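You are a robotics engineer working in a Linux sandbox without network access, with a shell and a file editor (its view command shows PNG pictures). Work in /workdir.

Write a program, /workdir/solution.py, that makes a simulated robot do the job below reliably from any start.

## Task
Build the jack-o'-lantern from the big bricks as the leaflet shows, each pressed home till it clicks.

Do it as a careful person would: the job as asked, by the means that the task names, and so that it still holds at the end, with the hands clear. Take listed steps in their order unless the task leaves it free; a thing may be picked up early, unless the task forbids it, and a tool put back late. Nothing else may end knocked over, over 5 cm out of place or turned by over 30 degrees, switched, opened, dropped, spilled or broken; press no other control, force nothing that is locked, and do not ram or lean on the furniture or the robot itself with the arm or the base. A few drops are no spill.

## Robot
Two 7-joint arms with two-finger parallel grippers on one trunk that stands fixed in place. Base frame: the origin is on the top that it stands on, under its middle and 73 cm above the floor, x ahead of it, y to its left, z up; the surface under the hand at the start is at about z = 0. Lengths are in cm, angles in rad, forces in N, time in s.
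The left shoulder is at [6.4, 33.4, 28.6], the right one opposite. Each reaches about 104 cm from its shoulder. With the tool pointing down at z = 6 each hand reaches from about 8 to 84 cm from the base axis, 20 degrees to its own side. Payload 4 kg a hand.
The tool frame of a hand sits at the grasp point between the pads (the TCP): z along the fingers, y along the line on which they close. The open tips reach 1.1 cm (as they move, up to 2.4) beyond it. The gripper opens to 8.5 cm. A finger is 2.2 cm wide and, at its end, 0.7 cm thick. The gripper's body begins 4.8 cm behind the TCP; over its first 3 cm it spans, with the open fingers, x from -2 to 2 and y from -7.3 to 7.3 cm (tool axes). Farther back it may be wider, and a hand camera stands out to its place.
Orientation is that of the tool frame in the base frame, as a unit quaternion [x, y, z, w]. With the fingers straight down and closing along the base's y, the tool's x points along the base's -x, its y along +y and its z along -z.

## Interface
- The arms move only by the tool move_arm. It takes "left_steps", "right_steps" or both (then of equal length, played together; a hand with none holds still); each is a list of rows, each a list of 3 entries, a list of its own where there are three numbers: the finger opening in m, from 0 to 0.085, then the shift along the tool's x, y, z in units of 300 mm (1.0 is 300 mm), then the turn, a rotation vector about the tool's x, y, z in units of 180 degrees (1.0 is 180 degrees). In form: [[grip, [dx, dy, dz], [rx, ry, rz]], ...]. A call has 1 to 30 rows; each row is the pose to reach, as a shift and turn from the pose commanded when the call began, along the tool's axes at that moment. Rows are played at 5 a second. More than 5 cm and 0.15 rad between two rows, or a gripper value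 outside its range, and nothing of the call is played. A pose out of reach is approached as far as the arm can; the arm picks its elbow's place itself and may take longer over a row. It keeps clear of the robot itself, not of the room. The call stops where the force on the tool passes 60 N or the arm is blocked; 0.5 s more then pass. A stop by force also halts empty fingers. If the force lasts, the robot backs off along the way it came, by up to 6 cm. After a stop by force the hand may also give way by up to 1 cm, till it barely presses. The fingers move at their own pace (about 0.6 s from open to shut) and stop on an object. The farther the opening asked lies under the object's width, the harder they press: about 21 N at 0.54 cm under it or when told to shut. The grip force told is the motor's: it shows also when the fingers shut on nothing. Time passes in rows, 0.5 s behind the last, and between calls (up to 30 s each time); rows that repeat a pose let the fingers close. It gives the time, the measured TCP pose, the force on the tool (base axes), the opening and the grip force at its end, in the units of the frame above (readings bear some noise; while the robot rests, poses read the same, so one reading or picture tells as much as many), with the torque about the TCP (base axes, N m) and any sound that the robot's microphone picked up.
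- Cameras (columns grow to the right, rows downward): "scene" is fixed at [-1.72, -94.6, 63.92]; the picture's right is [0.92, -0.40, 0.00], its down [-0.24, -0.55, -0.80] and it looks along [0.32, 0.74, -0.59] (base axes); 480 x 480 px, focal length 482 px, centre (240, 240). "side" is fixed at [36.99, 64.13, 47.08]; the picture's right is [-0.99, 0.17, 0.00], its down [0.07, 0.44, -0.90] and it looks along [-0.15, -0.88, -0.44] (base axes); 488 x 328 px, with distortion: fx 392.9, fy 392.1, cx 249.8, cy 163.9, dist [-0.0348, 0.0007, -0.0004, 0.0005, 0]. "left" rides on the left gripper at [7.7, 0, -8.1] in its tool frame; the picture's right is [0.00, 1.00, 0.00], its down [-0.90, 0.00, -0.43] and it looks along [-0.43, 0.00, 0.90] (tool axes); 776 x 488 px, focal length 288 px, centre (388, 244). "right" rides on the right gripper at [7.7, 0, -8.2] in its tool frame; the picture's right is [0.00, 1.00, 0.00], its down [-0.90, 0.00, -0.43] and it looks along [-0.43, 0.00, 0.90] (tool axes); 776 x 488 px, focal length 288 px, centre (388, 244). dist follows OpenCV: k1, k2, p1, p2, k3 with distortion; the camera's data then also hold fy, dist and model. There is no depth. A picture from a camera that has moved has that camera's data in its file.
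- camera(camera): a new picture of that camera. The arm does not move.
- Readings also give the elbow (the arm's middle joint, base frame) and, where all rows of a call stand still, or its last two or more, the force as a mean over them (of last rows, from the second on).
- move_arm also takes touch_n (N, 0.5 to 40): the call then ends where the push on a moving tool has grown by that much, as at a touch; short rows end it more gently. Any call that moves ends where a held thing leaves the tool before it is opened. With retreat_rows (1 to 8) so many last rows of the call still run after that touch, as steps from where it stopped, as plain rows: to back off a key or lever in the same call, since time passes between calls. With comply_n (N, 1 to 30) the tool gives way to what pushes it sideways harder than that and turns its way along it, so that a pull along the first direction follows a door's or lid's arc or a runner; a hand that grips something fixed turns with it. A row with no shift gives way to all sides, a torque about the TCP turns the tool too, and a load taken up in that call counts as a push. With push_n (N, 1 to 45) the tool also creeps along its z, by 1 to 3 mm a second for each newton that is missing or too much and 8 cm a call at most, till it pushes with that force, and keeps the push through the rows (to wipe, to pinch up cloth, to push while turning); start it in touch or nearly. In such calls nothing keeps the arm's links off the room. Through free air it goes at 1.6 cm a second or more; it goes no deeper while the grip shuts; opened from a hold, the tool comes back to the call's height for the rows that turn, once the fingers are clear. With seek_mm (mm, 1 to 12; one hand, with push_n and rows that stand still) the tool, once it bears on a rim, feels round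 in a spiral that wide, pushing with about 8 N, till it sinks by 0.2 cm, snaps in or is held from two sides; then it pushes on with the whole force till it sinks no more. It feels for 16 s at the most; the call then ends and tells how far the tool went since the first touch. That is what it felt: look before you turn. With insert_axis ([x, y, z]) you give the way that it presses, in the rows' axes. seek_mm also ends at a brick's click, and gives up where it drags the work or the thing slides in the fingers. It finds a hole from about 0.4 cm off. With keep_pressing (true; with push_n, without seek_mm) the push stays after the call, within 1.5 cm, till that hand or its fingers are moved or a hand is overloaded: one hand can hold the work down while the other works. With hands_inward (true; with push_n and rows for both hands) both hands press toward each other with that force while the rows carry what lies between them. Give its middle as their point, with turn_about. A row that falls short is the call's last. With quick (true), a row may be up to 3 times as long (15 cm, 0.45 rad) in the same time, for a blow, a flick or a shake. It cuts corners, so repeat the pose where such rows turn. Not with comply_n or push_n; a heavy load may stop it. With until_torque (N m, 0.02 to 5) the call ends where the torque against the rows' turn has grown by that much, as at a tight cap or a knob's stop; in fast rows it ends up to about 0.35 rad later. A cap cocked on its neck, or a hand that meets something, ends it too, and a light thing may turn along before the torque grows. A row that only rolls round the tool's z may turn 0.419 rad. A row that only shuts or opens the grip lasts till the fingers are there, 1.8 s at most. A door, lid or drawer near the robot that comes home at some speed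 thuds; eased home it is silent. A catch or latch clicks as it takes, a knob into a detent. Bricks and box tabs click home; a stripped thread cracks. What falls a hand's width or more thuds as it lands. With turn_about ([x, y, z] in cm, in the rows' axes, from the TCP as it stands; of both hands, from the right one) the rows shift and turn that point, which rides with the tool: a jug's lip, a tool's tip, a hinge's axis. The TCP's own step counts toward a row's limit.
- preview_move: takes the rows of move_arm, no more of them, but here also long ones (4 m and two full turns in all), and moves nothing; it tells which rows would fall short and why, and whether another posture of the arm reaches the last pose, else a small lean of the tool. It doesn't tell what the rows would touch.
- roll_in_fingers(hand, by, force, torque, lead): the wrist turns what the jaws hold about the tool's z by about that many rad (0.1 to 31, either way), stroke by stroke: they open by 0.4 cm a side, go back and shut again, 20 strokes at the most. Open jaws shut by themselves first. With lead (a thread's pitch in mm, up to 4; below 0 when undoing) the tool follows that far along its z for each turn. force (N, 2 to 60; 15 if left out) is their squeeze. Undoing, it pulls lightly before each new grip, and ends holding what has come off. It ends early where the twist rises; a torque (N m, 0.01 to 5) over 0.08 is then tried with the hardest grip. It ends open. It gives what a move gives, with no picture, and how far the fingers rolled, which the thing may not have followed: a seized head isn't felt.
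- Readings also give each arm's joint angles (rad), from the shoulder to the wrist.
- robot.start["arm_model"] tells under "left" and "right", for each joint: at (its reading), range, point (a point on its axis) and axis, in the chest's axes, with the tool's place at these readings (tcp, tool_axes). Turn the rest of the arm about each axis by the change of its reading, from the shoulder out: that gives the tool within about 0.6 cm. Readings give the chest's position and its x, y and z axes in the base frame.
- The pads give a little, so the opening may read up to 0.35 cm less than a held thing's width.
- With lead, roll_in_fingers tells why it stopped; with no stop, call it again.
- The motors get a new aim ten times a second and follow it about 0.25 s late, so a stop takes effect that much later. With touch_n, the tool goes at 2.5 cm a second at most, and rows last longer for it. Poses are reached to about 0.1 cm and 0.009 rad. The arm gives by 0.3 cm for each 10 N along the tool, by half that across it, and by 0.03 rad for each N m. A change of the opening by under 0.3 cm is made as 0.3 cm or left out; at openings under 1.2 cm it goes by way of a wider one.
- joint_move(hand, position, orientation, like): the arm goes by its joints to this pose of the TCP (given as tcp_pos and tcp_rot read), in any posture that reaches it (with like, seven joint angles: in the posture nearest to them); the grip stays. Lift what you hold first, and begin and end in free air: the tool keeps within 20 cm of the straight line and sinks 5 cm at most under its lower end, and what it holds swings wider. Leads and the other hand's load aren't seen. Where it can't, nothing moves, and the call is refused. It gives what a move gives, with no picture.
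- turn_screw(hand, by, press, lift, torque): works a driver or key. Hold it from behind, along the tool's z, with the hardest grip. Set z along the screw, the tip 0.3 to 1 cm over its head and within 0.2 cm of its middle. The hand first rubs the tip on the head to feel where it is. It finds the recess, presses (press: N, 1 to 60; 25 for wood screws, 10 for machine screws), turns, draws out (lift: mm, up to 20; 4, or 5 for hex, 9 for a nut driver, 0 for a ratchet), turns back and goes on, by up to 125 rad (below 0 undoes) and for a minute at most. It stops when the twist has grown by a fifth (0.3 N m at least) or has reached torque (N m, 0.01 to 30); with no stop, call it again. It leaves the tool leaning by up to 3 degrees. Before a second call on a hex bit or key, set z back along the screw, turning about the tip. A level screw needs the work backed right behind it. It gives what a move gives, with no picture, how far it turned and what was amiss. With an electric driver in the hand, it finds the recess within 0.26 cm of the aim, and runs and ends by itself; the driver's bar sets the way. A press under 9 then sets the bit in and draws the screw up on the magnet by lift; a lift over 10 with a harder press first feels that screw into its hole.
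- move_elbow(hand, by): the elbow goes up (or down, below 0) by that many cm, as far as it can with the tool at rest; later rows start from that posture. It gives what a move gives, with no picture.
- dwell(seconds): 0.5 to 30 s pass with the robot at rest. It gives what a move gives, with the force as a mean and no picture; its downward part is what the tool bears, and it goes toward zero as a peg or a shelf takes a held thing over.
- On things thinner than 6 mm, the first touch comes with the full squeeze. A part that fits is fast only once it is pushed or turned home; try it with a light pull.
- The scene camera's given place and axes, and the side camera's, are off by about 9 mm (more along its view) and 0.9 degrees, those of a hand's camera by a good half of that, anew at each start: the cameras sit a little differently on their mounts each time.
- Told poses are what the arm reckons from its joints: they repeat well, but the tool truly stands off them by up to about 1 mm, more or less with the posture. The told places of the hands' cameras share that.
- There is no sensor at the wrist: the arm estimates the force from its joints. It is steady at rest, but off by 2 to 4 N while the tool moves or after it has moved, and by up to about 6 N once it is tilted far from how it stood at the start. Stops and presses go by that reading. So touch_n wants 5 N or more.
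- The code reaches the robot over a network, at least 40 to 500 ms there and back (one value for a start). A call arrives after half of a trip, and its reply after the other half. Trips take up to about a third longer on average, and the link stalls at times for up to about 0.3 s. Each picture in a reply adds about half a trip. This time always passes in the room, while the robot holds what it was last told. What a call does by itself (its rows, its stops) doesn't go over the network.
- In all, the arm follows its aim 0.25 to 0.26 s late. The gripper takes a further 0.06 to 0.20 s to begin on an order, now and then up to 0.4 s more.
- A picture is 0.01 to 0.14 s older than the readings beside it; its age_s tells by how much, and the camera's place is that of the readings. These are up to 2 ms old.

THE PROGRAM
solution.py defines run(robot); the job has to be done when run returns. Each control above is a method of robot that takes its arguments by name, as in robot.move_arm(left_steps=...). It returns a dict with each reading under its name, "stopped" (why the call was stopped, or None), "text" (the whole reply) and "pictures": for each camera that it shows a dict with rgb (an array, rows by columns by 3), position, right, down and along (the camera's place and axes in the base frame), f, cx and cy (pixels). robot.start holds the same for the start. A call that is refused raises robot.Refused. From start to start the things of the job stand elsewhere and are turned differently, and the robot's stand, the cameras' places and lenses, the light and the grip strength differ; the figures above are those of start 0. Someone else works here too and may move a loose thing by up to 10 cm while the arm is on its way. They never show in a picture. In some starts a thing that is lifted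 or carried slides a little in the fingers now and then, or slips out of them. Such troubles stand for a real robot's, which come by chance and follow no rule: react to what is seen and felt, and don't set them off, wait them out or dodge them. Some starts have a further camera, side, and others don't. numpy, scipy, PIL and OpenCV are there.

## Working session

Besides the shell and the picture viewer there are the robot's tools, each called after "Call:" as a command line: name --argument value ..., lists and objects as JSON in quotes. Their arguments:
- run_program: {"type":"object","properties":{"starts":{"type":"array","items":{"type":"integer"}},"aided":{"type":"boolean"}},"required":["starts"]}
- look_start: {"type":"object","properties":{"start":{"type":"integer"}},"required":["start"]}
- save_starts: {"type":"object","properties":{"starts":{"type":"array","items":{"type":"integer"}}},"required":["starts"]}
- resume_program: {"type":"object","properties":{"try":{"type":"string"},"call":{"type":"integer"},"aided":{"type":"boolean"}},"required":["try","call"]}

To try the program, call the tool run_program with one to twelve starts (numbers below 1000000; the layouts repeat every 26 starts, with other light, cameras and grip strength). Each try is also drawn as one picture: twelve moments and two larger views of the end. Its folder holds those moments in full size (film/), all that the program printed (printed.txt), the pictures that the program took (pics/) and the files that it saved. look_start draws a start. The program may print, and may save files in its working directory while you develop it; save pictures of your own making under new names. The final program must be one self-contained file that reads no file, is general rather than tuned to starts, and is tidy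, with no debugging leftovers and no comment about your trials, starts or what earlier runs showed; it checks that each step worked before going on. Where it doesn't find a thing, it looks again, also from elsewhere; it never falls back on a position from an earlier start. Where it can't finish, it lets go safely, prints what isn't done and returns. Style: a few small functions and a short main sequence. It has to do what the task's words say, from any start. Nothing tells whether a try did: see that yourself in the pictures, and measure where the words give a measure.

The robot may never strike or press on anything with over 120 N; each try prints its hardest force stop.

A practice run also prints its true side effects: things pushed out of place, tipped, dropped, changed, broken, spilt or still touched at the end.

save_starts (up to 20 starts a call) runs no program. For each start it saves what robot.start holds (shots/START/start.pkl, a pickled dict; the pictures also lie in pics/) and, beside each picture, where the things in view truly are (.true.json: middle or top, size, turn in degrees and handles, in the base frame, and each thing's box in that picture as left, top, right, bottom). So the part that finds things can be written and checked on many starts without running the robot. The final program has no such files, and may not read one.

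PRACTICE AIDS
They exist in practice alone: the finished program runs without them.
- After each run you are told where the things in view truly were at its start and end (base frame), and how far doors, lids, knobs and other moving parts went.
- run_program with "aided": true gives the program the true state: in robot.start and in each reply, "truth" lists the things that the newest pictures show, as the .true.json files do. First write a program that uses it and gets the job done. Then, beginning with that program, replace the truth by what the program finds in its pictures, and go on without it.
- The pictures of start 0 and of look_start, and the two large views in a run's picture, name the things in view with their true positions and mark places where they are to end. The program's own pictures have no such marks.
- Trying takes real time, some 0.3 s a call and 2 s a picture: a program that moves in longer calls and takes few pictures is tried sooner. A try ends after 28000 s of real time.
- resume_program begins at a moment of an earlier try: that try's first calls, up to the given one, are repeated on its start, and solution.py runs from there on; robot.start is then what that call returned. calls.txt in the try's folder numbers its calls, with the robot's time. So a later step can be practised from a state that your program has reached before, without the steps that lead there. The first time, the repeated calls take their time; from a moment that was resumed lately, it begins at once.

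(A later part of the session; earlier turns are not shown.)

```bash
cd /workdir; cat src/a_shapes.py src/c_arm.py
```

```text
"""Builds the leaflet's jack-o'-lantern from the big bricks, guided by the two hand cameras.

Lengths are in cm, angles in degrees, poses are 4x4 matrices in the base frame.
"""
import contextlib
import itertools
from collections import namedtuple

import cv2
import numpy as np
from scipy.ndimage import gaussian_filter, maximum_filter
from scipy.optimize import least_squares
from scipy.spatial import ConvexHull, cKDTree
from scipy.spatial.transform import Rotation

PITCH, BRICK, PLATE = 1.6, 1.92, 0.64
STUD_HEIGHT, STUD_RADIUS, HOLE_RADIUS, WALL, LIP = 0.43, 0.47, 0.28, 0.3, 0.7
MAT_TOP = 0.9
AROUND = np.array([(np.cos(t), np.sin(t), 0) for t in np.arange(8) * np.pi / 4])


# ---------------------------------------------------------------- poses

def pose(xyz=(0, 0, 0), turn=(0, 0, 0)):
    """The pose with this position and this rotation vector."""
    T = np.eye(4)
    T[:3, :3] = Rotation.from_rotvec(np.array(turn, float), degrees=True).as_matrix()
    T[:3, 3] = xyz
    return T


def turn_of(T):
    return Rotation.from_matrix(T[:3, :3]).as_rotvec(degrees=True)


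def twist_of(T):
    return np.concatenate([T[:3, 3], turn_of(T)])


def near(a, b, distance, angle):
    off = twist_of(inv(a) @ b)
    return norm(off[:3]) < distance and norm(off[3:]) < angle


def moved(T, points):
    return points @ T[:3, :3].T + T[:3, 3]


def heading(vector):
    return np.degrees(np.arctan2(vector[1], vector[0]))


def lean_of(T):
    """How far the pose's z axis is off the vertical."""
    return np.degrees(np.arccos(np.clip(T[2, 2], -1, 1)))


def wrapped(angle):
    return (angle + 180) % 360 - 180


def lattice(*axes):
    return np.stack(np.meshgrid(*axes, indexing="ij"), -1).reshape(-1, len(axes))


inv, norm = np.linalg.inv, np.linalg.norm


# ---------------------------------------------------------------- parts

class Shape:
    """A convex prism along y with studs; its origin is the middle of its underside."""

    def __init__(self, name, colour, cols, rows, height, top="studs"):
        self.name, self.colour, self.height, self.top = name, colour, height, top
        self.half = a, b = np.array([cols, rows]) * PITCH / 2 - 0.03
        crest = [(a, LIP), (0, height)] if top == "slope" else [(a, height)]
        profile = [(-a, 0), (a, 0), *crest, (-a, height)]
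        front, back = (np.array([(x, y, z) for x, z in profile]) for y in (-b, b))
        self.planes = np.unique(ConvexHull([*front, *back]).equations.round(6), axis=0)
        stud_cols = {"studs": cols, "slope": 1, "smooth": 0}[top]
        self.studs = [np.array([(i - (cols - 1) / 2) * PITCH, (j - (rows - 1) / 2) * PITCH, height + STUD_HEIGHT])
                      for i in range(stud_cols) for j in range(rows)]
        self.outline = np.vstack([front, back, *(stud + STUD_RADIUS * AROUND for stud in self.studs)])
        self.middle, self.extent = np.array([0, 0, height / 2]), np.array([a, b, height / 2])
        self.turns = 1 if top == "slope" else 4 if cols == rows else 2

        # Edge samples: point, direction, and whether it lies on the rim of a dark hole, in a stud or in a tube below.
        hollow = np.array([(1, 1, 0), (1, -1, 0), (-1, -1, 0), (-1, 1, 0)]) * (a - WALL, b - WALL, 0)
        tubes = (lattice(range(1, cols), range(1, rows), [0]) - (cols / 2, rows / 2, 0)) * PITCH if rows == 2 else []
        sides = [side for loop in (front, back, hollow) for side in zip(loop, np.roll(loop, 1, 0))]
        samples = []
        for p, q in [*zip(front, back), *sides]:
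            count = max(1, round(norm(q - p) / 0.3))
            samples += [(*(p + (q - p) * (k + 0.5) / count), *(q - p) / norm(q - p), 0) for k in range(count)]
        samples += [(*(stud + HOLE_RADIUS * r), -r[1], r[0], 0, 1) for stud in self.studs for r in AROUND]
        samples += [(*(tube + STUD_RADIUS * r), r[1], -r[0], 0, 1) for tube in tubes for r in AROUND]
        self.edges = np.array(samples)
        self.edge_faces = self.edges[:, :3] @ self.planes[:, :3].T + self.planes[:, 3] > -0.01

    def between_faces(self, axis):
        """The middle and the half size of the box in which the part has two opposite faces across this axis."""
        low, high = np.array([*-self.half, 0]), np.array([*self.half, self.height])
        if axis == 2 and self.studs:
            high[2] += STUD_HEIGHT
        if self.top == "slope":
            high = np.minimum(high, [(np.inf, np.inf, LIP), (0.8, np.inf, np.inf), (0, np.inf, np.inf)][axis])
        return (low + high) / 2, (high - low) / 2


class Body(namedtuple("Body", "shape pose")):
    """A part in a pose; it equals only itself."""

    __eq__, __hash__ = object.__eq__, object.__hash__


BASE = Shape("base plate", "green", 10, 6, PLATE)
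ORANGE_1, ORANGE_2, ORANGE_3, ORANGE_4 = (Shape(f"orange 2x{n}", "orange", n, 2, BRICK) for n in (1, 2, 3, 4))
BLACK_2, BLACK_4 = (Shape(f"black 2x{n}", "black", n, 2, BRICK) for n in (2, 4))
YELLOW = Shape("yellow 2x2", "yellow", 2, 2, BRICK)
SLOPE = Shape("orange slope", "orange", 2, 2, BRICK, "slope")
LEAF = Shape("green 2x3 plate", "green", 3, 2, PLATE)
STALK = Shape("brown 2x2", "brown", 2, 2, BRICK)
TILE = Shape("brown tile", "brown", 2, 2, PLATE, "smooth")

# The leaflet, step by step: each part with its middle, in studs from the middle of the base plate.
COURSES = [
    [(ORANGE_3, -1.5), (ORANGE_3, 1.5)],
    [(BLACK_4, 0), (ORANGE_2, -3), (ORANGE_2, 3)],
    [(YELLOW, 0), (ORANGE_3, -2.5), (ORANGE_3, 2.5)],
    [(ORANGE_2, 0), (BLACK_2, -2), (BLACK_2, 2), (ORANGE_1, -3.5), (ORANGE_1, 3.5)],
    [(ORANGE_4, 0), (SLOPE, -3), (SLOPE, 3)],
    [(LEAF, -0.5)],
    [(STALK, 0)],
    [(TILE, 0)],
]
LEVELS = PLATE + np.cumsum([0] + [course[0][0].height for course in COURSES])
SEATS = [Body(shape, pose((at * PITCH, 0, level), (0, 0, 180 * (shape is SLOPE and at < 0))))
         for course, level in zip(COURSES, LEVELS) for shape, at in course]
KINDS = list(dict.fromkeys(seat.shape for seat in SEATS))


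def placed(bodies, T):
    return [Body(shape, T @ at) for shape, at in bodies]


def middle_of(body):
    return moved(body.pose, body.shape.middle)


def edge_points(bodies):
    return np.vstack([np.empty((0, 3))] + [moved(at, shape.edges[:, :3]) for shape, at in bodies])


def studs_under(seat):
    studs = [moved(inv(seat.pose) @ at, stud) for shape, at in (Body(BASE, np.eye(4)), *SEATS) for stud in shape.studs]
    return int((abs(np.array(studs) - (0, 0, STUD_HEIGHT)) < (*seat.shape.half, 0.1)).all(1).sum())


def topmost(seats):
    """Those of the seats that no other one covers."""
    return [seat for seat in seats if not any(
        at[2, 3] > seat.pose[2, 3] and abs(at[0, 3] - seat.pose[0, 3]) < shape.half[0] + seat.shape.half[0]
        for shape, at in seats)]


def inside(body, points):
    return (moved(inv(body.pose), points) @ body.shape.planes[:, :3].T + body.shape.planes[:, 3]).max(1) < 0


def facing(body, eye):
    """Which of the body's edge samples lie on a face that the eye sees at more than a grazing angle."""
    rays = moved(inv(body.pose), eye) - body.shape.edges[:, :3]
    return (rays @ body.shape.planes[:, :3].T * body.shape.edge_faces).max(1) > 0.15 * norm(rays, axis=1)


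def hidden(points, eye, solids):
    """Which points are hidden from the eye by any of the solids, each given as (planes, pose)."""
    out = np.zeros(len(points), bool)
    for planes, T in solids:
        back = inv(T)
        local = moved(back, points)
        height = local @ planes[:, :3].T + planes[:, 3] + 0.015
        rate = (moved(back, eye) - local) @ planes[:, :3].T + 1e-12
        cross = -height / rate
        enter = np.where(rate < 0, cross, 0).max(1).clip(0)
        leave = np.where(rate > 0, cross, 1).min(1)
        out |= enter < leave
    return out


# ---------------------------------------------------------------- hands and arms

UPPER_ARM, FOREARM, HAND = 42.1, 31.4, 31.0
DOWN = pose(turn=(180, 0, 0))
WIDE, SPARE, SQUEEZE, APPROACH = 8.5, 1.1, 1.2, 5.5
GIVE = 0.06  # cm for each N along the tool
MARGINS = np.array([0.1, 0.1, 0.2, 0.2, 0.4, 0.4, 0.5, 0.5, 0.5, 0.8, 0.8])


class Blocked(Exception):
    """A move or a step did not go as planned; the job may go on in another way."""


class Stuck(Exception):
    """The job cannot go on."""


def tip_depth(opening):
    """How far the fingertips reach beyond the TCP."""
    return np.interp(opening, (0, 2, 3.2, 4.6, 5.7, 7, WIDE), (2.42, 2.42, 2.34, 2.14, 1.9, 1.58, 1.1))


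def hand_boxes(opening):
    """Boxes (low corner, high corner) round the hand: tips, fingers and links in pairs, then palm, wrist, camera."""
    y, tip = opening / 2, tip_depth(opening)
    pairs = [(1.1, y + 0.8, tip - 1.2, tip), (1.2, y + 1.8, tip - 4, tip - 1.2),
             (2, y + 3.2, tip - 6, tip - 4), (2, 5.3 + y / 2, -8.5, tip - 6)]
    boxes = [((-x, min(s * y, s * out), back), (x, max(s * y, s * out), front))
             for x, out, back, front in pairs for s in (-1, 1)]
    return np.array(boxes + [((-2, -4.7, -8.5), (2, 4.7, -4.8)), ((-5.6, -4.7, -35), (4.7, 4.7, -8)),
                             ((0, -3.5, -18), (9.7, 3.5, -8))])


def box_planes(box):
    return np.column_stack([np.vstack([-np.eye(3), np.eye(3)]), np.concatenate([box[0], -box[1]])])


def box_corners(boxes):
    return np.array([list(itertools.product(*zip(*box))) for box in boxes])


def gaps(tcp, boxes, points):
    """The distance from each of the hand's boxes to the nearest point."""
    local = moved(inv(tcp), points[norm(points[:, :2] - tcp[:2, 3], axis=1) < 32])
    outside = np.maximum(boxes[:, :1] - local, local - boxes[:, 1:]).clip(0)
    return norm(outside, axis=2).min(1, initial=99)


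def tool_at(xyz, yaw, tilt=(0, 0, 0)):
    """The tool pointing down with its camera toward yaw, then tilted."""
    return pose(xyz, tilt) @ pose(turn=(0, 0, yaw)) @ DOWN


def yaw_and_tilt(tcp):
    axis = np.cross(tcp[:3, 2], (0, 0, 1))
    tilt = axis / max(norm(axis), 1e-9) * (180 - lean_of(tcp))
    return heading((pose(turn=-tilt) @ tcp)[:3, 0]), tilt


def raised(T, height):
    return pose((0, 0, height)) @ T


def backed(tcp, distance):
    return tcp @ pose((0, 0, -distance))


class Link:
    """Passes calls on to the robot and counts the joints that it has heard click home and not pop off again."""

    def __init__(self, robot):
        self.robot, self.joints = robot, 0

    def call(self, control, **arguments):
        try:
            reply = getattr(self.robot, control)(**arguments)
        except self.robot.Refused as refusal:
            raise Blocked(f"the robot refused a call: {refusal}") from refusal
        heard = " ".join(line for line in reply["text"].splitlines() if line.startswith("heard"))
        self.joints += heard.count("click") - heard.count("pop")
        return reply


class Arm:
    def __init__(self, link, start, side):
        self.link, self.side, self.sign = link, side, 1 if side == "left" else -1
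        self.shoulder = np.add(start["chest position"], start["arm_model"][side]["point"][1])
        self.posts = [np.zeros(2)] + [np.array(model["point"][0][:2]) for model in start["arm_model"].values()]
        self.mount = np.eye(4)
        self.grip = WIDE
        self.load, self.sure = None, False
        self.barred = []
        self.read(start)
        self.aim = self.tcp

    def read(self, reply):
        turn = Rotation.from_quat(reply[f"{self.side}_tcp_rot"]).as_rotvec(degrees=True)
        self.tcp = pose(reply[f"{self.side}_tcp_pos"], turn)
        self.opening = reply[f"{self.side}_gripper_width"]
        self.force = -np.dot(reply[f"{self.side}_ft_force"], self.tcp[:3, 2])
        self.angles = np.array(reply[f"{self.side}_joint angles"])
        return reply

    def rows(self, path):
        back = inv(self.aim)
        return [[self.grip / 100, list(twist[:3] / 30), list(twist[3:] / 180)]
                for twist in (twist_of(back @ T) for T in path)]

    def play(self, path, **options):
        """Plays one row for each pose. Rows count from the commanded pose, round which the measured one scatters."""
        reply = self.read(self.link.call("move_arm", **{f"{self.side}_steps": self.rows(path)}, **options))
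        off = twist_of(inv(path[-1]) @ self.tcp)
        self.aim = path[-1] @ pose(0.3 * off[:3], 0.3 * off[3:]) if near(path[-1], self.tcp, 0.15, 1) else self.tcp
        return reply

    def steps(self, path, stride=4.5):
        """The path in steps that are short enough for one row each."""
        out = []
        for a, b in zip([self.aim, *path], path):
            shift, turn = b[:3, 3] - a[:3, 3], turn_of(b @ inv(a))
            count = int(max(norm(shift) / stride, norm(turn) / 8)) + 1
            for part in np.arange(1, count + 1) / count:
                out.append(pose(turn=turn * part) @ a)
                out[-1][:3, 3] = a[:3, 3] + shift * part
        return out

    def follow(self, path, stride=4.5):
        """Moves along a path through free air."""
        steps = self.steps(path, stride)
        while steps:
            chunk = list(itertools.takewhile(lambda T: norm(turn_of(inv(self.tcp) @ T)) < 170, steps[:28]))
            reply = self.play(chunk)
            steps = steps[len(chunk):]
            if not reply["stopped"] and not near(self.tcp, chunk[-1], 0.3, 1.5):
                reply = self.play(self.steps(chunk[-1:])[:28])
            if reply["stopped"] or not near(self.tcp, chunk[-1], 1, 3):
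                log('  short', ' | '.join(l for l in reply['text'].split('\n') if 'short' in l or 'joint angles' in l and self.side in l or 'stopped' in l)[:400], 'aim', chunk[-1][:3, 3].round(1), 'strain', [round(self.strain(T), 1) for T in chunk[::4] + chunk[-1:]], 'tilt', round(180 - lean_of(chunk[-1]))) #dbg
                self.barred.append(path[-1])
                reason = (reply["stopped"] or "out of reach").split(";")[0]
                raise Blocked(f"the {self.side} hand did not get through: {reason}")

    def unwind(self):
        """Where the arm has wound itself up to the end of a joint, lifts the hand and goes back to the usual posture."""
        if abs(self.angles[[0, 2, 4]]).max() > 2.85:
            self.play(self.steps([raised(self.tcp, 30 - self.tcp[2, 3])]))
            way = heading(self.span(self.tcp))
            goal = tool_at((*self.shoulder[:2], 30), way) @ pose((38, 0, 0))
            log('UNWIND', self.angles, self.tcp[:3, 3].round(), goal[:3, 3].round()) #dbg
            self.read(self.link.call("joint_move", hand=self.side, position=list(goal[:3, 3]),
                                     orientation=list(Rotation.from_matrix(goal[:3, :3]).as_quat()),
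                                     like=[-self.sign * np.radians(way), 0.3, 0, 1.6, 0, 1.2, 0]))
            self.aim = self.tcp
            log('  unwound', self.angles, self.tcp[:3, 3].round()) #dbg

    def feel(self, goal, force=8):
        """Moves slowly to the goal; tells whether a touch ended the move."""
        return bool(self.play(self.steps([goal], 0.25), touch_n=force)["stopped"])

    def lower(self):
        """Goes straight down until something is touched."""
        for _ in range(int(self.tcp[2, 3] / 2) - 1):
            if self.feel(raised(self.aim, -2)):
                return

    def jaws(self, opening):
        self.grip = float(np.clip(opening, 0, WIDE))
        self.read(self.link.call("move_arm", **{f"{self.side}_steps": self.rows([self.aim])}))

    def push(self, force):
        self.play([self.aim] * 4, push_n=force)
        self.aim = backed(self.tcp, -GIVE * max(self.force, 0))

    def boxes(self):
        """The boxes round the hand and round what it holds."""
        if self.load is None:
            return hand_boxes(self.opening)
        outline = moved(self.load.pose, self.load.shape.outline)
        return np.array([*hand_boxes(self.opening), (outline.min(0), outline.max(0))])

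    def look(self, around=()):
        """Takes a picture; what the hand holds is found in it again and then masked like the fingers."""
        picture = self.link.call("camera", camera=self.side)["pictures"][self.side]
        view = View(picture, self.mount, [(box_planes(box), self.tcp) for box in hand_boxes(self.opening)[:-2]])
        if self.load:
            self.find_load(view, around)
            view.blockers.append((self.load.shape.planes, self.tcp @ self.load.pose))
        return view

    def lost_load(self):
        return self.opening < self.grip + SQUEEZE / 2

    def find_load(self, view, around):
        """Fits the held part, which may have slid and which the bodies around it may hide in part."""
        shape, hold = self.load
        across = abs(hold[1, :3]) > 0.7
        leeway = [*np.where(across, 0.1, 0.3), *np.where(across, 4, 0.7)]
        best = None
        for x, z, pitch in itertools.product((0, 0.5, -0.5), (0, 0.5, -0.5, 1), (0, 12, -12, 25, -25)):
            guess = self.tcp @ pose((x, 0, z + 1.8), (0, pitch, 0)) @ pose((0, 0, -1.8)) @ hold
            result = fit([Body(shape, np.eye(4))], guess, [view], leeway, around)
            if best is None or result.found - result.missing > best.found - best.missing + 8:
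                best = result
            if best.share > 0.8:
                break
        self.sure = best.share > 0.45
        log('  hold', twist_of(inv(self.tcp @ hold) @ best.pose).round(2), round(best.share, 2), best.found, self.opening) #dbg
        if self.sure:
            self.load = Body(shape, inv(self.tcp) @ best.pose)

    def span(self, tcp):
        """From the shoulder to the wrist."""
        return backed(tcp, HAND)[:3, 3] - self.shoulder

    def strain(self, tcp):
        """0 for an easy posture, up to about 1 near the joints' limits, infinite beyond them."""
        span, z = self.span(tcp), tcp[:3, 2]
        length = norm(span)
        if not 26.5 < length < 72.3 or any(near(barred, tcp, 2.5, 12) for barred in self.barred):
            return np.inf
        up = np.array([0, 0, 1]) - span * span[2] / length ** 2
        out = (UPPER_ARM ** 2 - FOREARM ** 2 + length ** 2) / (2 * length)
        elbow = span * out / length + up / norm(up) * np.sqrt(UPPER_ARM ** 2 - out ** 2)
        forearm = (span - elbow) / FOREARM
        upright = min(0.7, (5 - elbow[:2] @ span[:2] / norm(span[:2])) / 7)
        bend = np.degrees(np.arccos(forearm @ z))
        outward = forearm - z * (forearm @ z)
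        roll = abs(heading(outward @ tcp[:3, :2]))
        if not 10 < bend < 110 or roll > 160 or np.cross(span, (0, 0, 1)) @ np.cross(z, forearm) < 0:
            return np.inf
        return max(0, upright, (32 - length) / 6, (length - 67) / 5, (26 - bend) / 16, (bend - 95) / 15, (roll - 125) / 35)

    def sweep(self, goal):
        """Poses from here to the goal that turn the way the wrist can and swing wide of the robot's posts."""
        ends = []
        for tcp, roll in ((self.tcp, -self.sign * np.degrees(self.angles[6])), (goal, 0)):
            yaw, tilt = yaw_and_tilt(tcp)
            about = heading(self.span(tcp)) + roll
            ends.append(np.array([*tcp[:3, 3], *tilt, about + wrapped(yaw - about)]))
        change = ends[1] - ends[0]
        count = int(max(norm(change[:3]) / 3.5, norm(change[3:]) / 7.5)) + 1
        path = [tool_at(state[:3], state[6], state[3:6]) for state in np.linspace(*ends, count + 1)]
        for post, back, radius in [(post, 8, 20) for post in self.posts] + [(self.shoulder[:2], HAND, 31)]:
            offsets = [backed(tcp, back)[:2, 3] - post for tcp in path]
            for k, offset in enumerate(offsets):
                least = min(radius, norm(offsets[0]) + 2 * k, norm(offsets[-1]) + 2 * (count - k))
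                path[k][:2, 3] += offset * max(0, least / norm(offset) - 1)
        return path
```

```bash
cd /workdir; cat src/f_job.py
```

```text
# ---------------------------------------------------------------- the job

NUDGES = [(-0.04, 0.02), (-0.1, 0.02), (-0.04, 0.07), (0.02, 0.02), (-0.04, -0.04), (-0.15, 0.02), (0.08, 0.02)]
HOME = 0.16  # a part that is less than this over its seat is on the studs


class Job:
    def __init__(self, robot):
        self.link = Link(robot)
        self.arms = [Arm(self.link, robot.start, side) for side in ("left", "right")]
        self.active = self.arms[0]
        self.room = None
        self.mishap = self.active.tcp[:3, 3]

    # Moving and looking

    def move(self, arm, goal):
        self.active = arm
        arm.unwind()
        arm.follow(route(arm, self.room, goal) if self.room else arm.sweep(goal))

    def park(self, arm):
        goal = tool_at((20, 68 * arm.sign, 28), 60 * arm.sign)
        if norm(arm.tcp[:3, 3] - goal[:3, 3]) > 3:
            self.move(arm, goal)

    def go(self, arm, goal):
        """Takes one hand to a pose, with the other one out of its way."""
        self.park(self.arms[arm.side == "left"])
        self.move(arm, goal)

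    def overview(self, x):
        for arm, y in itertools.product(self.arms, (64, 50, 36, 22, 8)):
            self.go(arm, tool_at((x, y * arm.sign, 24), 90 * arm.sign))
            yield arm, arm.look()

    def views_of(self, arm, point, count):
        """Pictures of a point from sides that differ as much as possible."""
        places = most_different(list(viewpoints(arm, self.room, point, (13, 20))), arm.tcp, count)
        for tcp in sorted(places, key=lambda T: wrapped(yaw_and_tilt(T)[0] - heading(arm.span(T)))):
            arm.grip = arm.grip if arm.load else WIDE
            self.go(arm, tcp)
            yield arm.look()

    def look_at(self, spot, count):
        arm = min(self.arms, key=lambda arm: (not arm.load, abs(norm(spot[:2] - arm.shoulder[:2]) - 40)))
        views = list(self.views_of(arm, np.append(spot[:2], MAT_TOP), count))
        for view in views:
            self.room.update(view)
        if len(views) > 2:
            review(self.room, views, spot)
        return views

    def search(self, shape, spots):
        """As long as a part of this kind is lacking, looks at these spots and then over the table, patch by patch."""
        room, ((near_edge, low), (far_edge, high)) = self.room, self.room.mat
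        doubtful = [middle_of(part) for part in room.parts()
                    if part.shape.colour == shape.colour and room.surplus(part.shape) > 0]
        patches = lattice(np.linspace(near_edge - 6, far_edge - 4, 3), np.linspace(low, high, 6))
        for spot in (*doubtful, *spots, *sorted(patches, key=lambda patch: norm(patch - spots[0][:2]))):
            if room.surplus(shape) >= 0:
                return
            log('search', shape.name, spot.round()) #dbg
            views = self.look_at(spot, 4)
            if room.surplus(shape) < 0 and shape is not BASE and len(views) > 2:
                settle(room, views, fallen_guesses(room, views, spot, shape))
        if not room.count(shape):
            raise Stuck(f"no {shape.name} was found")

    def calibrate(self, arm):
        views = list(self.views_of(arm, self.room.site()[:3, 3], 6))
        for _ in range(2):
            mount = camera_mount(self.room, views)
            if mount is not None:
                arm.mount = mount
            for view in views:
                view.remount(arm.mount)
        return views

    def get_ready(self):
        """Finds the mat and the base plate, calibrates the cameras on the plate, then finds the parts."""
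        for arm in self.arms:
            arm.follow([raised(arm.tcp, 34 - arm.tcp[2, 3])])
            arm.follow(arm.sweep(tool_at((26, 60 * arm.sign, 34), 60 * arm.sign)))
        pictures = []
        for x in (32, 38, 27):
            pictures += self.overview(x)
            views = [view for _, view in pictures]
            room = Room(views, self.arms[0].posts)
            for view in views:
                room.update(view, shapes=[BASE])
            if room.count(BASE):
                break
        else:
            raise Stuck("the base plate was not found")
        self.room = room
        close_views = [view for arm in self.arms[::-1] for view in self.calibrate(arm)]
        for arm, view in pictures:
            view.remount(arm.mount)
        self.room = Room(views, self.arms[0].posts)
        self.room.set_site(room.site(), 0)
        for view in views + close_views:
            self.room.update(view)
        log('found', [f"{b.shape.name} {middle_of(b).round(1)} {lean_of(b.pose):.0f}" for b, _ in self.room.sightings], self.room.mat.ravel()) #dbg

    # Taking and putting down

    def fetch(self, choose):
        """Takes a part by the chosen plan once a close look has confirmed that plan. Without a plan it does nothing."""
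        plan = choose()
        for _ in range(8):
            if plan is None:
                return None
            arm = plan.arm
            arm.grip = plan.width + SPARE
            self.go(arm, backed(plan.tcp, APPROACH))
            view = arm.look()
            self.room.forget(plan.part)
            self.room.update(view, middle_of(plan.part))
            self.room.recognise(view, plan.part)
            if not any(overlap(part, plan.part) for part in self.room.parts()):
                raise Blocked(f"the {plan.part.shape.name} is no longer where it was")
            seen, plan = plan, choose()
            if plan and plan.arm is arm and plan.width == seen.width and near(plan.tcp, seen.tcp, 1.5, 20):
                self.take(plan)
                return plan
        raise Blocked("no way to take a part was confirmed")

    def take(self, plan):
        arm = plan.arm
        log('take', plan.part.shape.name, middle_of(plan.part).round(1), arm.side, 'move' if plan.goal is not None else '', f'tilt {180 - lean_of(plan.tcp):.0f} lean {lean_of(plan.part.pose):.0f} cost {plan.cost:.1f}') #dbg
        arm.follow([backed(plan.tcp, 3.5)])
        if arm.feel(plan.tcp) or not near(arm.tcp, plan.tcp, 0.3, 2):
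            arm.barred.append(plan.tcp)
            raise Blocked("a finger touched something")
        arm.jaws(plan.width - SQUEEZE)
        self.room.forget(plan.part)
        if abs(arm.opening - plan.width) > 0.4:
            raise Blocked(f"the jaws did not close on the {plan.part.shape.name}")
        arm.load = Body(plan.part.shape, plan.hold)
        arm.follow([raised(arm.tcp, 3)], 1.5)
        view = arm.look()
        if plan.goal is None:
            shape, at = likeliest(Body(plan.part.shape, arm.tcp @ arm.load.pose), view)
            arm.load = Body(shape, inv(arm.tcp) @ at)
            if shape is not plan.part.shape or not near(plan.hold, arm.load.pose, 0.5, 6):
                raise Blocked(f"the hand does not hold the {plan.part.shape.name} as planned")

    def let_go(self, arm):
        arm.jaws(arm.opening + 0.9)
        arm.load = None
        arm.follow([backed(arm.tcp, 4)], 1.5)

    def set_down(self, plan):
        """Lowers the held part to the plan's goal, or until it touches, and leaves it there."""
        arm, place = plan.arm, plan.goal @ plan.hold
        if not near(plan.hold, arm.load.pose, 1, 7):
            return self.put_away(arm)
        self.go(arm, raised(place @ inv(arm.load.pose), 2.5))
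        arm.look()
        if not near(plan.hold, arm.load.pose, 1.5, 12):
            raise Blocked(f"the {arm.load.shape.name} has slid in the fingers")
        arm.feel(raised(off_ground(self.room, place @ inv(arm.load.pose), arm.opening), -0.05))
        log('  set down', (arm.tcp @ arm.load.pose)[:3, 3].round(2), round(lean_of(place))) #dbg
        self.room.note(Body(arm.load.shape, place), 1)
        self.let_go(arm)

    def put_away(self, arm):
        room, (shape, hold) = self.room, arm.load
        plan = Plan(0, arm, Body(shape, arm.tcp @ hold), arm.tcp, arm.opening, hold, None)
        spots, holds = free_spots(room, plan.part), next_holds(self.arms, room, shape)
        for flips in range(3):
            found = setting_down(self.arms, room, plan, flips, spots, holds)
            if found:
                return self.set_down(found)
        raise Stuck(f"there is no room to put the {shape.name} down")

    def moving_plan(self, parts, keep_clear=()):
        nearest = sorted(parts, key=lambda part: norm(middle_of(part) - self.active.tcp[:3, 3]))
        return next(filter(None, (moving_plan(self.arms, self.room, part, keep_clear) for part in nearest)), None)

    def clear(self, in_the_way, keep_clear=()):
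        """Moves away those of the parts in the way that can be taken."""
        for _ in range(len(in_the_way()) + 2):
            plan = self.fetch(lambda: self.moving_plan(in_the_way(), keep_clear))
            if plan is None:
                return
            self.set_down(plan)

    # The site

    def drag_plate(self, shift):
        for share in (1, 0.6, 0.3):
            plan = min(dragging_plans(self.arms, self.room, shift * share), key=lambda plan: plan.cost, default=None)
            if plan:
                break
        else:
            raise Stuck("the base plate is out of reach")
        arm = plan.arm
        log('drag', shift, share, arm.side, plan.tcp[:3, 3].round(1), f'tilt {180 - lean_of(plan.tcp):.0f} cost {plan.cost:.1f}') #dbg
        arm.grip = plan.width
        self.go(arm, backed(plan.tcp, APPROACH))
        arm.follow([raised(plan.tcp, 1.5)])
        if not arm.feel(raised(plan.tcp, -1), 5) or arm.tcp[2, 3] < plan.tcp[2, 3] - 0.45:
            self.room.set_site(self.room.site(), 0)
            raise Blocked("the fingertips missed the base plate")
        log('  touch', arm.tcp[:3, 3].round(2), arm.force) #dbg
        start = raised(arm.tcp, -0.3)
        arm.play(arm.steps([start, pose(shift * share) @ start], 1.2)[:30], touch_n=30)
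        log('  dragged', arm.tcp[:3, 3].round(2), arm.force) #dbg
        arm.follow([raised(arm.tcp, 5)], 1.5)
        self.room.set_site(pose(shift * share) @ levelled(self.room.site()), 0)
        self.search(BASE, [self.room.site()[:3, 3]])

    def crowding(self):
        """The parts near the site that the hand could not take from beside the finished wall."""
        room = self.room
        return [part for part in room.parts() if norm(middle_of(part) - room.site()[:3, 3]) < 15
                and not any(building_plans(room, part, next_holds(self.arms, room, part.shape),
                                           SEATS[:max(k for k, seat in enumerate(SEATS) if seat.shape is part.shape)]))]

    def prepare_site(self):
        room = self.room
        for _ in range(5):
            log('site', room.site()[:3, 3].round(1), round(heading(room.site()[:3, 0])), round(lean_of(room.site()), 1)) #dbg
            if good_site(self.arms, room, room.site(), 0):
                return self.clear(self.crowding)
            shift = plate_shift(self.arms, room)
            area = swept(room.site(), shift)
            self.clear(lambda: lying_on(room, area), [area])
            self.drag_plate(shift)
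        raise Stuck("the base plate could not be brought to a good place")

    # Building

    def plan_for(self, seat):
        """The best plan toward filling a seat: with a part as it lies, else by moving it, else by moving its neighbours."""
        room = self.room
        parts, holds = room.parts(seat.shape), list(seat_holds(self.arms, room, room.site(), seat))
        plans = [plan for part in parts for plan in building_plans(room, part, holds)]
        if plans:
            return min(plans, key=lambda plan: plan.cost)
        around = [middle_of(part) + radius * AROUND for part in parts for radius in (3, 6)]
        return self.moving_plan(parts) or parts and self.moving_plan(lying_on(room, np.vstack(around)), around) or None

    def line_up(self, plan, seat):
        """Finds the held part and the structure in one picture; returns the tool pose that would seat the part.

        None means that the structure does not stand on the mat where it stood.
        """
        arm, room = plan.arm, self.room
        view = arm.look(room.structure())
        guesses = [levelled(room.site()) @ pose(PITCH * way) for way in (np.zeros(3), *AROUND[::2])]
        best = max((fit(room.group(), guess, [view], (1, 1, 0.15, 0.4, 0.4, 5)) for guess in guesses),
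                   key=lambda result: result.found - result.missing)
        log('  site', twist_of(inv(levelled(room.site())) @ best.pose).round(2), round(best.share, 2), best.found) #dbg
        if best.share < 0.6 or best.pose[2, 3] > MAT_TOP + 0.2:
            return None
        if not arm.sure or not near(plan.hold, arm.load.pose, 0.5, 6):
            raise Blocked(f"the {seat.shape.name} has slid in the fingers")
        room.set_site(best.pose)
        return best.pose @ seat.pose @ inv(arm.load.pose)

    def bring(self, plan, seat):
        """Carries the part to just over its seat, coming down a little away from its neighbours."""
        arm, room = plan.arm, self.room
        self.go(arm, raised(room.site() @ seat.pose @ inv(plan.hold), 3.6))
        beside = [other.pose[0, 3] for other in room.built if other.pose[2, 3] == seat.pose[2, 3]]
        away = pose(0.2 * room.site()[:3, 0] * (np.sign(seat.pose[0, 3] - beside[0]) if beside else 0))
        goal = self.line_up(plan, seat)
        if goal is not None:
            arm.follow([away @ raised(goal, 3)])
            if arm.feel(away @ raised(goal, 0.8)):
                raise Blocked("something is in the way over the seat")
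            goal = self.line_up(plan, seat)
        if goal is None:
            room.set_site(room.site(), 0)
            raise Blocked("the structure is not where it was")
        return goal

    def clicked(self, count, height):
        """Whether so many joints have clicked. A click while the part is still at a height over its seat isn't its own."""
        self.link.joints = min(self.link.joints, count - (height > HOME))
        return self.link.joints == count

    def sink(self, plan, seat, goal):
        """Pushes the part onto the studs; where it rests on their tops, lifts it and tries a little to one side."""
        arm, count = plan.arm, len(self.room.built) + 1
        for nudge in NUDGES:
            goal = goal @ pose((*nudge, 0))
            arm.play([raised(goal, height) for height in (0.65, 0.65, 0.54, 0.43, 0.43, 0.32, 0.32, 0.21, 0.1)])
            log('  down', nudge, twist_of(inv(goal) @ arm.tcp).round(2), round(arm.force, 1), self.link.joints) #dbg
            for force in (11, 17) if studs_under(seat) > 2 else (11,):
                height = arm.tcp[2, 3] - goal[2, 3]
                if not self.clicked(count, height) and abs(height) < 0.6:
                    arm.push(force)
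                    log('  push', force, twist_of(inv(goal) @ arm.tcp).round(2), round(arm.force, 1), self.link.joints) #dbg
            low, height = arm.tcp, arm.tcp[2, 3] - goal[2, 3]
            if self.clicked(count, height) or abs(height) < HOME:
                return
            if height < -0.6:
                self.room.set_site(self.room.site(), 0)
                raise Blocked(f"the {seat.shape.name} met no studs")
            arm.follow([raised(goal, 0.8)], 0.3)
            goal = self.line_up(plan, seat)
            if goal is None:  # The structure has come along, so the part grips its studs.
                log('  came along') #dbg
                return arm.follow([low], 0.2)
        raise Blocked(f"the {seat.shape.name} did not go onto the studs")

    def press(self, seat):
        """Presses on a part with the fingertips, harder and harder, until it clicks; tells whether it is on its seat."""
        room, home = self.room, self.room.site() @ seat.pose
        holds = [(cost + 3 * travel_cost(arm, home @ hold), arm, home @ hold)
                 for cost, arm, hold in seat_holds(self.arms, room, room.site(), seat)]
        if not holds:
            raise Blocked(f"the {seat.shape.name} is out of reach")
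        _, arm, top = min(holds, key=lambda hold: hold[0])
        arm.grip = 0.9
        top[2, 3] = moved(home, seat.shape.outline)[:, 2].max() + tip_depth(arm.grip)
        self.go(arm, raised(top, 2.2))
        arm.feel(raised(top, 0.1))
        for force in np.linspace(8, min(45, 8 * studs_under(seat)), 5)[[1, 2, 3, 4, 4]]:
            arm.push(force)
            height = arm.tcp[2, 3] - top[2, 3]
            log('  press', force, seat.shape.name, twist_of(inv(top) @ arm.tcp).round(2), round(arm.force, 1), self.link.joints) #dbg
            if self.clicked(len(room.built), height) or abs(height) > 0.6:
                break
        arm.play(arm.steps([raised(top, 3)], 1.5))
        return -0.6 < height < 0.3

    def firm_up(self):
        """As long as a click is missing, presses on the topmost parts, the newest first."""
        built = self.room.built
        for seat in topmost(built)[::-1]:
            if self.link.joints < len(built) and not self.press(seat):
                built.remove(seat)
                raise Blocked(f"the {seat.shape.name} is not on its seat")
        if self.link.joints < len(built):
            print(f"One click was not heard, though the {built[-1].shape.name} is pressed down to its seat.")
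        self.link.joints = len(built)

    def obtain(self, seat):
        """Takes a part for a seat, after moving and turning parts as needed; returns the plan by which it was taken."""
        room = self.room
        self.search(seat.shape, [self.mishap, room.site()[:3, 3]])
        self.clear(lambda: lying_on(room, moved(room.site(), lattice(np.linspace(-6, 6, 13), range(-3, 4), [0]))))
        for _ in range(10):
            plan = self.fetch(lambda: self.plan_for(seat))
            if plan is None:
                spots = [middle_of(part) for part in room.parts(seat.shape)]
                room.sightings = [old for old in room.sightings if old.body.shape is not seat.shape]
                self.search(seat.shape, spots + [self.mishap])
            elif plan.goal is None:
                return plan
            else:
                self.set_down(plan)
        raise Stuck(f"no {seat.shape.name} could be taken")

    def add(self, seat):
        plan = self.obtain(seat)
        self.sink(plan, seat, self.bring(plan, seat))
        self.room.built.append(seat)
        self.let_go(plan.arm)

    def build(self, seats):
        """Fills those of the seats that are empty and sees to it that every part has clicked."""
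        self.firm_up()
        for seat in seats:
            if seat not in self.room.built:
                self.add(seat)
                self.firm_up()
                log('BUILT', len(self.room.built)) #dbg

    def inspect(self):
        """Looks at the finished structure from three sides and puts back a topmost part that has come off."""
        self.build(SEATS)
        views = self.look_at(self.room.site()[:3, 3], 3)
        log('inspect', [int(self.room.evidence(views, seat)) for seat in SEATS]) #dbg
        for seat in topmost(SEATS):
            if self.room.evidence(views, seat) < -20:
                self.room.built.remove(seat)
                raise Blocked(f"the {seat.shape.name} is not on its seat")

    # Trouble

    def back_off(self):
        """Frees the hand that was last at work."""
        arm = self.active
        if arm.load and arm.lost_load():
            arm.load = None
        if not arm.load:
            arm.jaws(arm.opening + 0.9)
        arm.play(arm.steps([raised(backed(arm.tcp, 3), 2)], 1.5))

    def recover(self):
        """After a mishap, looks at its place anew and empties the hand."""
        self.mishap = self.active.tcp[:3, 3]
        self.back_off()
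        if self.room:
            self.look_at(self.mishap, 3)
            self.search(BASE, [self.room.site()[:3, 3]])
        for arm in self.arms:
            if arm.load:
                self.put_away(arm)

    def insist(self, step, *arguments):
        """Tries a step again and again until it goes without a mishap."""
        trouble = None
        for arm in self.arms:
            arm.barred = []
        for _ in range(8):
            try:
                if trouble:
                    self.recover()
                return step(*arguments)
            except Blocked as blocked:
                trouble = blocked
                print(f"Looking again, as {trouble}.")
                log('TROUBLE', trouble, self.active.tcp[:3, 3].round(1)) #dbg
        raise Stuck(trouble)

    def withdraw(self):
        """Leaves both hands empty and clear of the work."""
        with contextlib.suppress(Blocked, Stuck):
            self.back_off()
            if self.active.load:
                self.put_away(self.active)
        for arm in self.arms:
            with contextlib.suppress(Blocked):
                if arm.load:
                    arm.lower()
                    self.let_go(arm)
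                self.park(arm)


def run(robot):
    job = Job(robot)
    try:
        job.insist(job.get_ready)
        job.insist(job.prepare_site)
        for count in range(len(SEATS)):
            job.insist(job.build, SEATS[:count + 1])
        job.insist(job.inspect)
        print("Done: all parts are pressed home on their seats.")
    except (Blocked, Stuck) as trouble:
        left = job.room.to_build() if job.room else SEATS
        print(f"Not done, as {trouble}. Still to be built: {', '.join(seat.shape.name for seat in left)}.")
    job.withdraw()
```

```bash
cd /workdir; cat src/e_plan.py
```

```text
# ---------------------------------------------------------------- planning

Plan = namedtuple("Plan", "cost arm part tcp width hold goal")
Obstacles = namedtuple("Obstacles", "loose solid")
DRAG_OPENING = 2.5
GRIP_PLACES = ((0, 0.35), (0.7, 0.35), (-0.7, 0.35), (0, 0.1))  # sideways, and the tips beyond the middle
SLANTS = (0, 15, -15, 30, -30, 40, -40, 50, -50, 60, -60)


def obstacles(room, apart=None, later=()):
    """Points on the loose parts, which may be brushed, and on everything that may not."""
    loose = [body for body in room.parts() if body is not apart]
    structure = room.structure() + placed(later, room.site())
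    return Obstacles(edge_points(loose), np.vstack([edge_points(structure), room.leaflet, room.posts]))


def pose_cost(arm, room, tcp, openings, things):
    """How awkward it is to come in to this pose along the tool's axis; infinite if it can't be done."""
    cost = max(arm.strain(tcp), arm.strain(backed(tcp, APPROACH)))
    for opening in openings if cost < np.inf else ():
        boxes = hand_boxes(opening)
        corners = moved(tcp, box_corners(boxes))
        loose = gaps(tcp, boxes, things.loose)
        solid = np.minimum(gaps(tcp, boxes, things.solid), gaps(backed(tcp, APPROACH), boxes, things.solid))
        if (room.above_ground(corners).min(1) < MARGINS / 2).any() or (solid < MARGINS).any() or (loose < 0.05).any():
            return np.inf
        off_end = np.maximum(room.mat[0, 1] - corners[..., 1], corners[..., 1] - room.mat[1, 1])[corners[..., 2] < 13]
        cost += (0.6 - loose).clip(0).max() * 2 + (2 - solid[2:]).clip(0).max() / 4 + off_end.max(initial=3) / 10 - 0.3
    return cost


def travel_cost(arm, tcp):
    away = twist_of(inv(arm.tcp) @ tcp)
    return norm(away[:3]) / 150 + norm(away[3:]) / 600 + 0.15 * min(1, norm(away[:3]) / 10 + norm(away[3:]) / 30)


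def building_holds(seat):
    """Tool poses, in the part's frame, that leave the fingers clear of the neighbours and press over the support."""
    shape, outward = seat.shape, np.sign(seat.pose[0, 3] * seat.pose[0, 0])
    best = {ORANGE_1: 0.5, ORANGE_2: -0.35, SLOPE: -0.25}.get(shape, 0) * outward
    slides = [0, -0.8, 0.8] if shape.half[0] > 2 else [0]
    height = (0.65 if shape.height == BRICK else 0.1) + tip_depth(2 * shape.half[1])
    return [(abs(slide), tool_at((best + slide, 0, height), yaw)) for slide in slides for yaw in (0, 180)]


def seat_holds(arms, room, site, seat):
    """The arms and holds with which a seat can be reached, with their costs."""
    things = Obstacles(np.empty((0, 3)), np.vstack([room.leaflet, room.posts]))
    for arm, (cost, hold) in itertools.product(arms, building_holds(seat)):
        cost += pose_cost(arm, room, site @ seat.pose @ hold, [2 * seat.shape.half[1] + SPARE], things)
        if cost < np.inf:
            yield cost, arm, hold


def building_plans(room, part, holds, later=()):
    """The ways to take a part straight from where it lies to a seat that is reached with these holds."""
    things, width = obstacles(room, part, later), 2 * part.shape.half[1]
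    for (cost, arm, hold), turn in itertools.product(holds, np.arange(0, 360, 360 / part.shape.turns)):
        tcp = part.pose @ pose(turn=(0, 0, turn)) @ hold
        if lean_of(part.pose) < 30:
            cost += pose_cost(arm, room, tcp, [width + SPARE, width], things) + travel_cost(arm, tcp)
            if cost < np.inf:
                yield Plan(cost, arm, part, tcp, width, inv(hold), None)


def next_holds(arms, room, shape):
    """The holds for the next seat of this kind; all of them as long as that seat is out of reach."""
    seat = next(seat for seat in room.to_build() + SEATS if seat.shape is shape)
    return list(seat_holds(arms, room, room.site(), seat)) or [(cost, arm, hold) for arm in arms
                                                               for cost, hold in building_holds(seat)]


def flips_needed(shape, T):
    """How many quarter turns in the fingers it takes to stand a part upright."""
    y, z = T[2, 1:3]
    return 0 if z > 0.7 else 2 if z < -0.7 or shape is SLOPE and abs(y) > 0.7 else 1


def off_ground(room, tcp, width):
    """The pose, raised as far as the fingertips need."""
    tips = moved(tcp, box_corners(hand_boxes(width)[:2]))
    return raised(tcp, max(0, 0.13 - room.above_ground(tips).min()))


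def ways_down(part, hold):
    """The faces on which a held part can be put down without getting farther from upright, the best first."""
    faces = [UPRIGHT, ON_END, ON_SIDE, ON_OTHER_SIDE] + ([] if part.shape is SLOPE else [ON_OTHER_END, UPSIDE_DOWN])
    ways = [(flips_needed(part.shape, face), face) for face in faces
            if (face @ inv(hold))[2, 2] < -0.48 and abs((face @ inv(hold))[2, 1]) < 0.3]
    return sorted((way for way in ways if way[0] <= flips_needed(part.shape, part.pose)), key=lambda way: way[0])


def moving_grips(arms, room, part, flips):
    """Grips at any slant on a part that lies in any way, after which it can be left so many flips from upright."""
    shape, at = part
    things = obstacles(room, part)
    for axis, sign, pitch, (slide, depth) in itertools.product((1, 0, 2), (1, -1), SLANTS, GRIP_PLACES):
        across, (centre, extent) = sign * at[:3, axis], shape.between_faces(axis)
        width = 2 * extent[axis]
        rise = np.degrees(np.arcsin(across[2].clip(-1, 1)))
        level = tool_at(moved(at, centre), heading(across) + 90) @ pose(turn=(-rise, 0, 0))
        aligned = backed(level @ pose((slide, 0, 0), (0, pitch, 0)), tip_depth(width) - depth)
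        if abs(across[2]) > 0.5 or flips not in dict(ways_down(part, inv(aligned) @ at)):
            continue
        aligned = off_ground(room, aligned, width)
        local = moved(inv(aligned) @ at, centre + extent * lattice(*[np.linspace(-0.9, 0.9, 9)] * 3))
        area = ((abs(local[:, 0]) < 1.1) & (local[:, 2] < tip_depth(width))).mean() * 8 * extent.prod() / width
        for arm, roll in itertools.product(arms, (0, 15, -15)) if area > 0.25 else ():
            tcp = off_ground(room, aligned @ pose((0, 0, 2), (roll, 0, 0)) @ pose((0, 0, -2)), width)
            cost = (pitch / 60) ** 2 + abs(roll) / 15 + abs(slide) / 7 + 0.3 / area + width / 10 + (axis == 2)
            cost += pose_cost(arm, room, tcp, [width + SPARE, width], things) + travel_cost(arm, tcp)
            if cost < np.inf:
                yield Plan(cost, arm, part, tcp, width, inv(aligned) @ at, None)


def free_spots(room, part, keep_clear=()):
    """Places on the mat with room for the fingers round a part, the nearest and roomiest first."""
    (near_edge, low), (far_edge, high) = room.mat
    spots = lattice(np.arange(near_edge + 4, far_edge - 6, 2), np.arange(low + 5, high - 5, 2))
    round_site = moved(room.site(), lattice(np.arange(-11, 12), np.arange(-7, 8), [0]))
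    taken = np.vstack([obstacles(room, part).loose, round_site, *keep_clear])
    space = cKDTree(taken[:, :2]).query(spots)[0] - norm(part.shape.half)
    cost = norm(spots - middle_of(part)[:2], axis=1) / 30 + (4 - space).clip(0) / 2
    return [spots[k] for k in np.argsort(cost) if space[k] > 1.5]


def handy(arms, room, part, holds):
    """Whether a part that lay like this could be built in, or else be turned toward upright."""
    flips = flips_needed(part.shape, part.pose)
    return any(moving_grips(arms, room, part, flips - 1) if flips else building_plans(room, part, holds))


def setting_down(arms, room, plan, flips, spots, holds):
    """The plan with a goal that leaves its part in a handy place, so many flips from upright; None if there is none."""
    arm, part, things = plan.arm, plan.part, obstacles(room, plan.part)
    spots = [xy for xy in spots if norm(xy - arm.shoulder[:2]) < 75
             and any(32 < norm(xy - builder.shoulder[:2]) < 64 for _, builder, _ in holds)]
    for xy, rest in itertools.product(spots[:60], [rest for left, rest in ways_down(part, plan.hold) if left == flips]):
        bodies = [resting(part.shape, pose(turn=(0, 0, yaw)) @ rest, xy, MAT_TOP) for yaw in range(0, 360, 30)]
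        goals = [off_ground(room, body.pose @ inv(plan.hold), plan.width) for body in bodies]
        for goal in sorted(goals, key=lambda T: arm.strain(T) + travel_cost(arm, T))[:6]:
            cost, fall = pose_cost(arm, room, goal, [plan.width + SPARE], things), (goal @ plan.hold - bodies[0].pose)[2, 3]
            if cost < 1 and handy(arms, room, Body(part.shape, goal @ plan.hold), holds):
                return plan._replace(cost=plan.cost + cost + fall, goal=goal)
    return None


def moving_plan(arms, room, part, keep_clear=()):
    """A good way to take a part and put it down somewhere better; None if there is none."""
    spots, holds = free_spots(room, part, keep_clear), next_holds(arms, room, part.shape)
    for flips in range(flips_needed(part.shape, part.pose) + 1):
        grips = sorted(moving_grips(arms, room, part, flips), key=lambda plan: plan.cost)[:25]
        plans = filter(None, (setting_down(arms, room, plan, flips, spots, holds) for plan in grips))
        best = min(itertools.islice(plans, 3), key=lambda plan: plan.cost, default=None)
        if best:
            return best
    return None


def levelled(site):
    return pose((*site[:2, 3], MAT_TOP), (0, 0, heading(site[:3, 0])))


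def good_site(arms, room, site, margin):
    """Whether the plate lies flat, bears a push on the whole wall, and has all seats in easy reach."""
    footprint = moved(site, lattice((-6.4, 6.4), (-1.6, 1.6), [0]))
    if lean_of(site) > 2 or room.inside_mat(footprint[:, :2]).min() < 0.5 + 5 * margin:
        return False
    return all(any(cost < 1.3 - margin for cost, _, _ in seat_holds(arms, room, site, seat)) for seat in SEATS)


def swept(site, shift):
    """Points on the ground that the plate passes over."""
    area = moved(site, lattice(np.linspace(-8, 8, 17), np.linspace(-4.8, 4.8, 11), [0]))
    return np.vstack([area + shift * share for share in np.linspace(0.2, 1, 5)])


def lying_on(room, area):
    tree = cKDTree(area[:, :2])
    return [part for part in room.parts() if tree.query(edge_points([part])[:, :2])[0].min() < 0.8]


def plate_shift(arms, room):
    """The shortest way to a good site that crosses the fewest parts."""
    site = levelled(room.site())
    shifts = [shift for shift in lattice(np.arange(-20, 21, 2.0), np.arange(-20, 21, 2.0), [0])
              if room.inside_mat(moved(pose(shift) @ site, BASE.outline)[:, :2]).min() > 0.5]
    for shift in sorted(shifts, key=lambda shift: norm(shift) + 5 * len(lying_on(room, swept(site, shift)))):
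        if good_site(arms, room, pose(shift) @ site, 0.6):
            return shift
    raise Stuck("there is no place to build")


def dragging_plans(arms, room, shift):
    """Ways to set two fingertips between the plate's studs, where it lies over the mat, and to draw it along."""
    things, site = Obstacles(obstacles(room).loose, np.vstack([room.leaflet, room.posts])), room.site()
    for arm, spot, yaw, pitch in itertools.product(arms, lattice(np.arange(-4, 5), np.arange(-2, 3)) * PITCH,
                                                   range(0, 360, 90), (0, 25, -25, 40, -40)):
        tips = site @ tool_at((*spot, PLATE + 1.1 * abs(np.sin(np.radians(pitch)))), yaw)
        under = moved(tips, lattice([0], (-PITCH, PITCH), [0]))
        depth = room.inside_mat(under[:, :2]).min()
        if depth < -1 or (abs(moved(inv(site), under)[:, :2]) > BASE.half - 1).any():
            continue
        tcp = backed(tool_at(tips[:3, 3], heading(tips[:3, 0])) @ pose(turn=(0, pitch, 0)), tip_depth(DRAG_OPENING))
        cost = (pitch / 40) ** 2 + max(0, 2 - depth) + norm(spot) / 8
        goal = pose(shift) @ tcp
        cost += sum(pose_cost(arm, room, raised(end, 0.3), [DRAG_OPENING], things) for end in (tcp, goal))
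        if cost < np.inf:
            yield Plan(cost, arm, None, tcp, DRAG_OPENING, None, goal)


def viewpoints(arm, room, point, distances):
    """Tool poses from which the camera has the point in the open part of its picture."""
    things = obstacles(room)
    for yaw, pitch, roll, distance in itertools.product(range(0, 360, 30), (0, -20, 20, -40), (0, -20, 20), distances):
        tcp = tool_at(point, yaw) @ pose(turn=(roll, pitch, 0)) @ pose((-3.5, 0, -distance))
        if arm.strain(tcp) < 0.6 and gaps(tcp, hand_boxes(WIDE), np.vstack(things)).min() > 3:
            eye = moved(tcp, np.array([7.7, 0, -8]))
            if eye[2] - point[2] > 0.75 * norm(eye - point):
                yield tcp


def most_different(poses, first, count):
    chosen, weights = [first], (2, 2, 2, 1, 1, 0.5)
    for _ in range(min(count, len(poses))):
        chosen.append(max(poses, key=lambda T: min(norm(twist_of(inv(other) @ T) * weights) for other in chosen)))
    return chosen[1:]


def route(arm, room, goal):
    """A path to the goal that is raised wherever the hand, or what it holds, would come near anything."""
    things, boxes = obstacles(room), arm.boxes()
    points = np.vstack([things.loose, edge_points(room.structure()), room.leaflet])
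    top = edge_points(room.structure())[:, 2].max()

    def lift_for(tcp):
        floor = max(4, top + 0.5) if norm(tcp[:2, 3] - room.site()[:2, 3]) < 20 else 4
        for lift in np.arange(0, 30):
            at = raised(tcp, lift)
            if gaps(at, boxes, points).min() > 1.5 and moved(at, box_corners(boxes))[..., 2].min() > floor:
                return lift
        return 0

    path = arm.sweep(goal)
    lifts = [lift_for(tcp) for tcp in path]
    lifts = [max(lifts[max(0, k - 1):k + 2]) for k in range(len(path))]
    return [raised(tcp, lift) for tcp, lift in zip(path, lifts)] + [goal]
```

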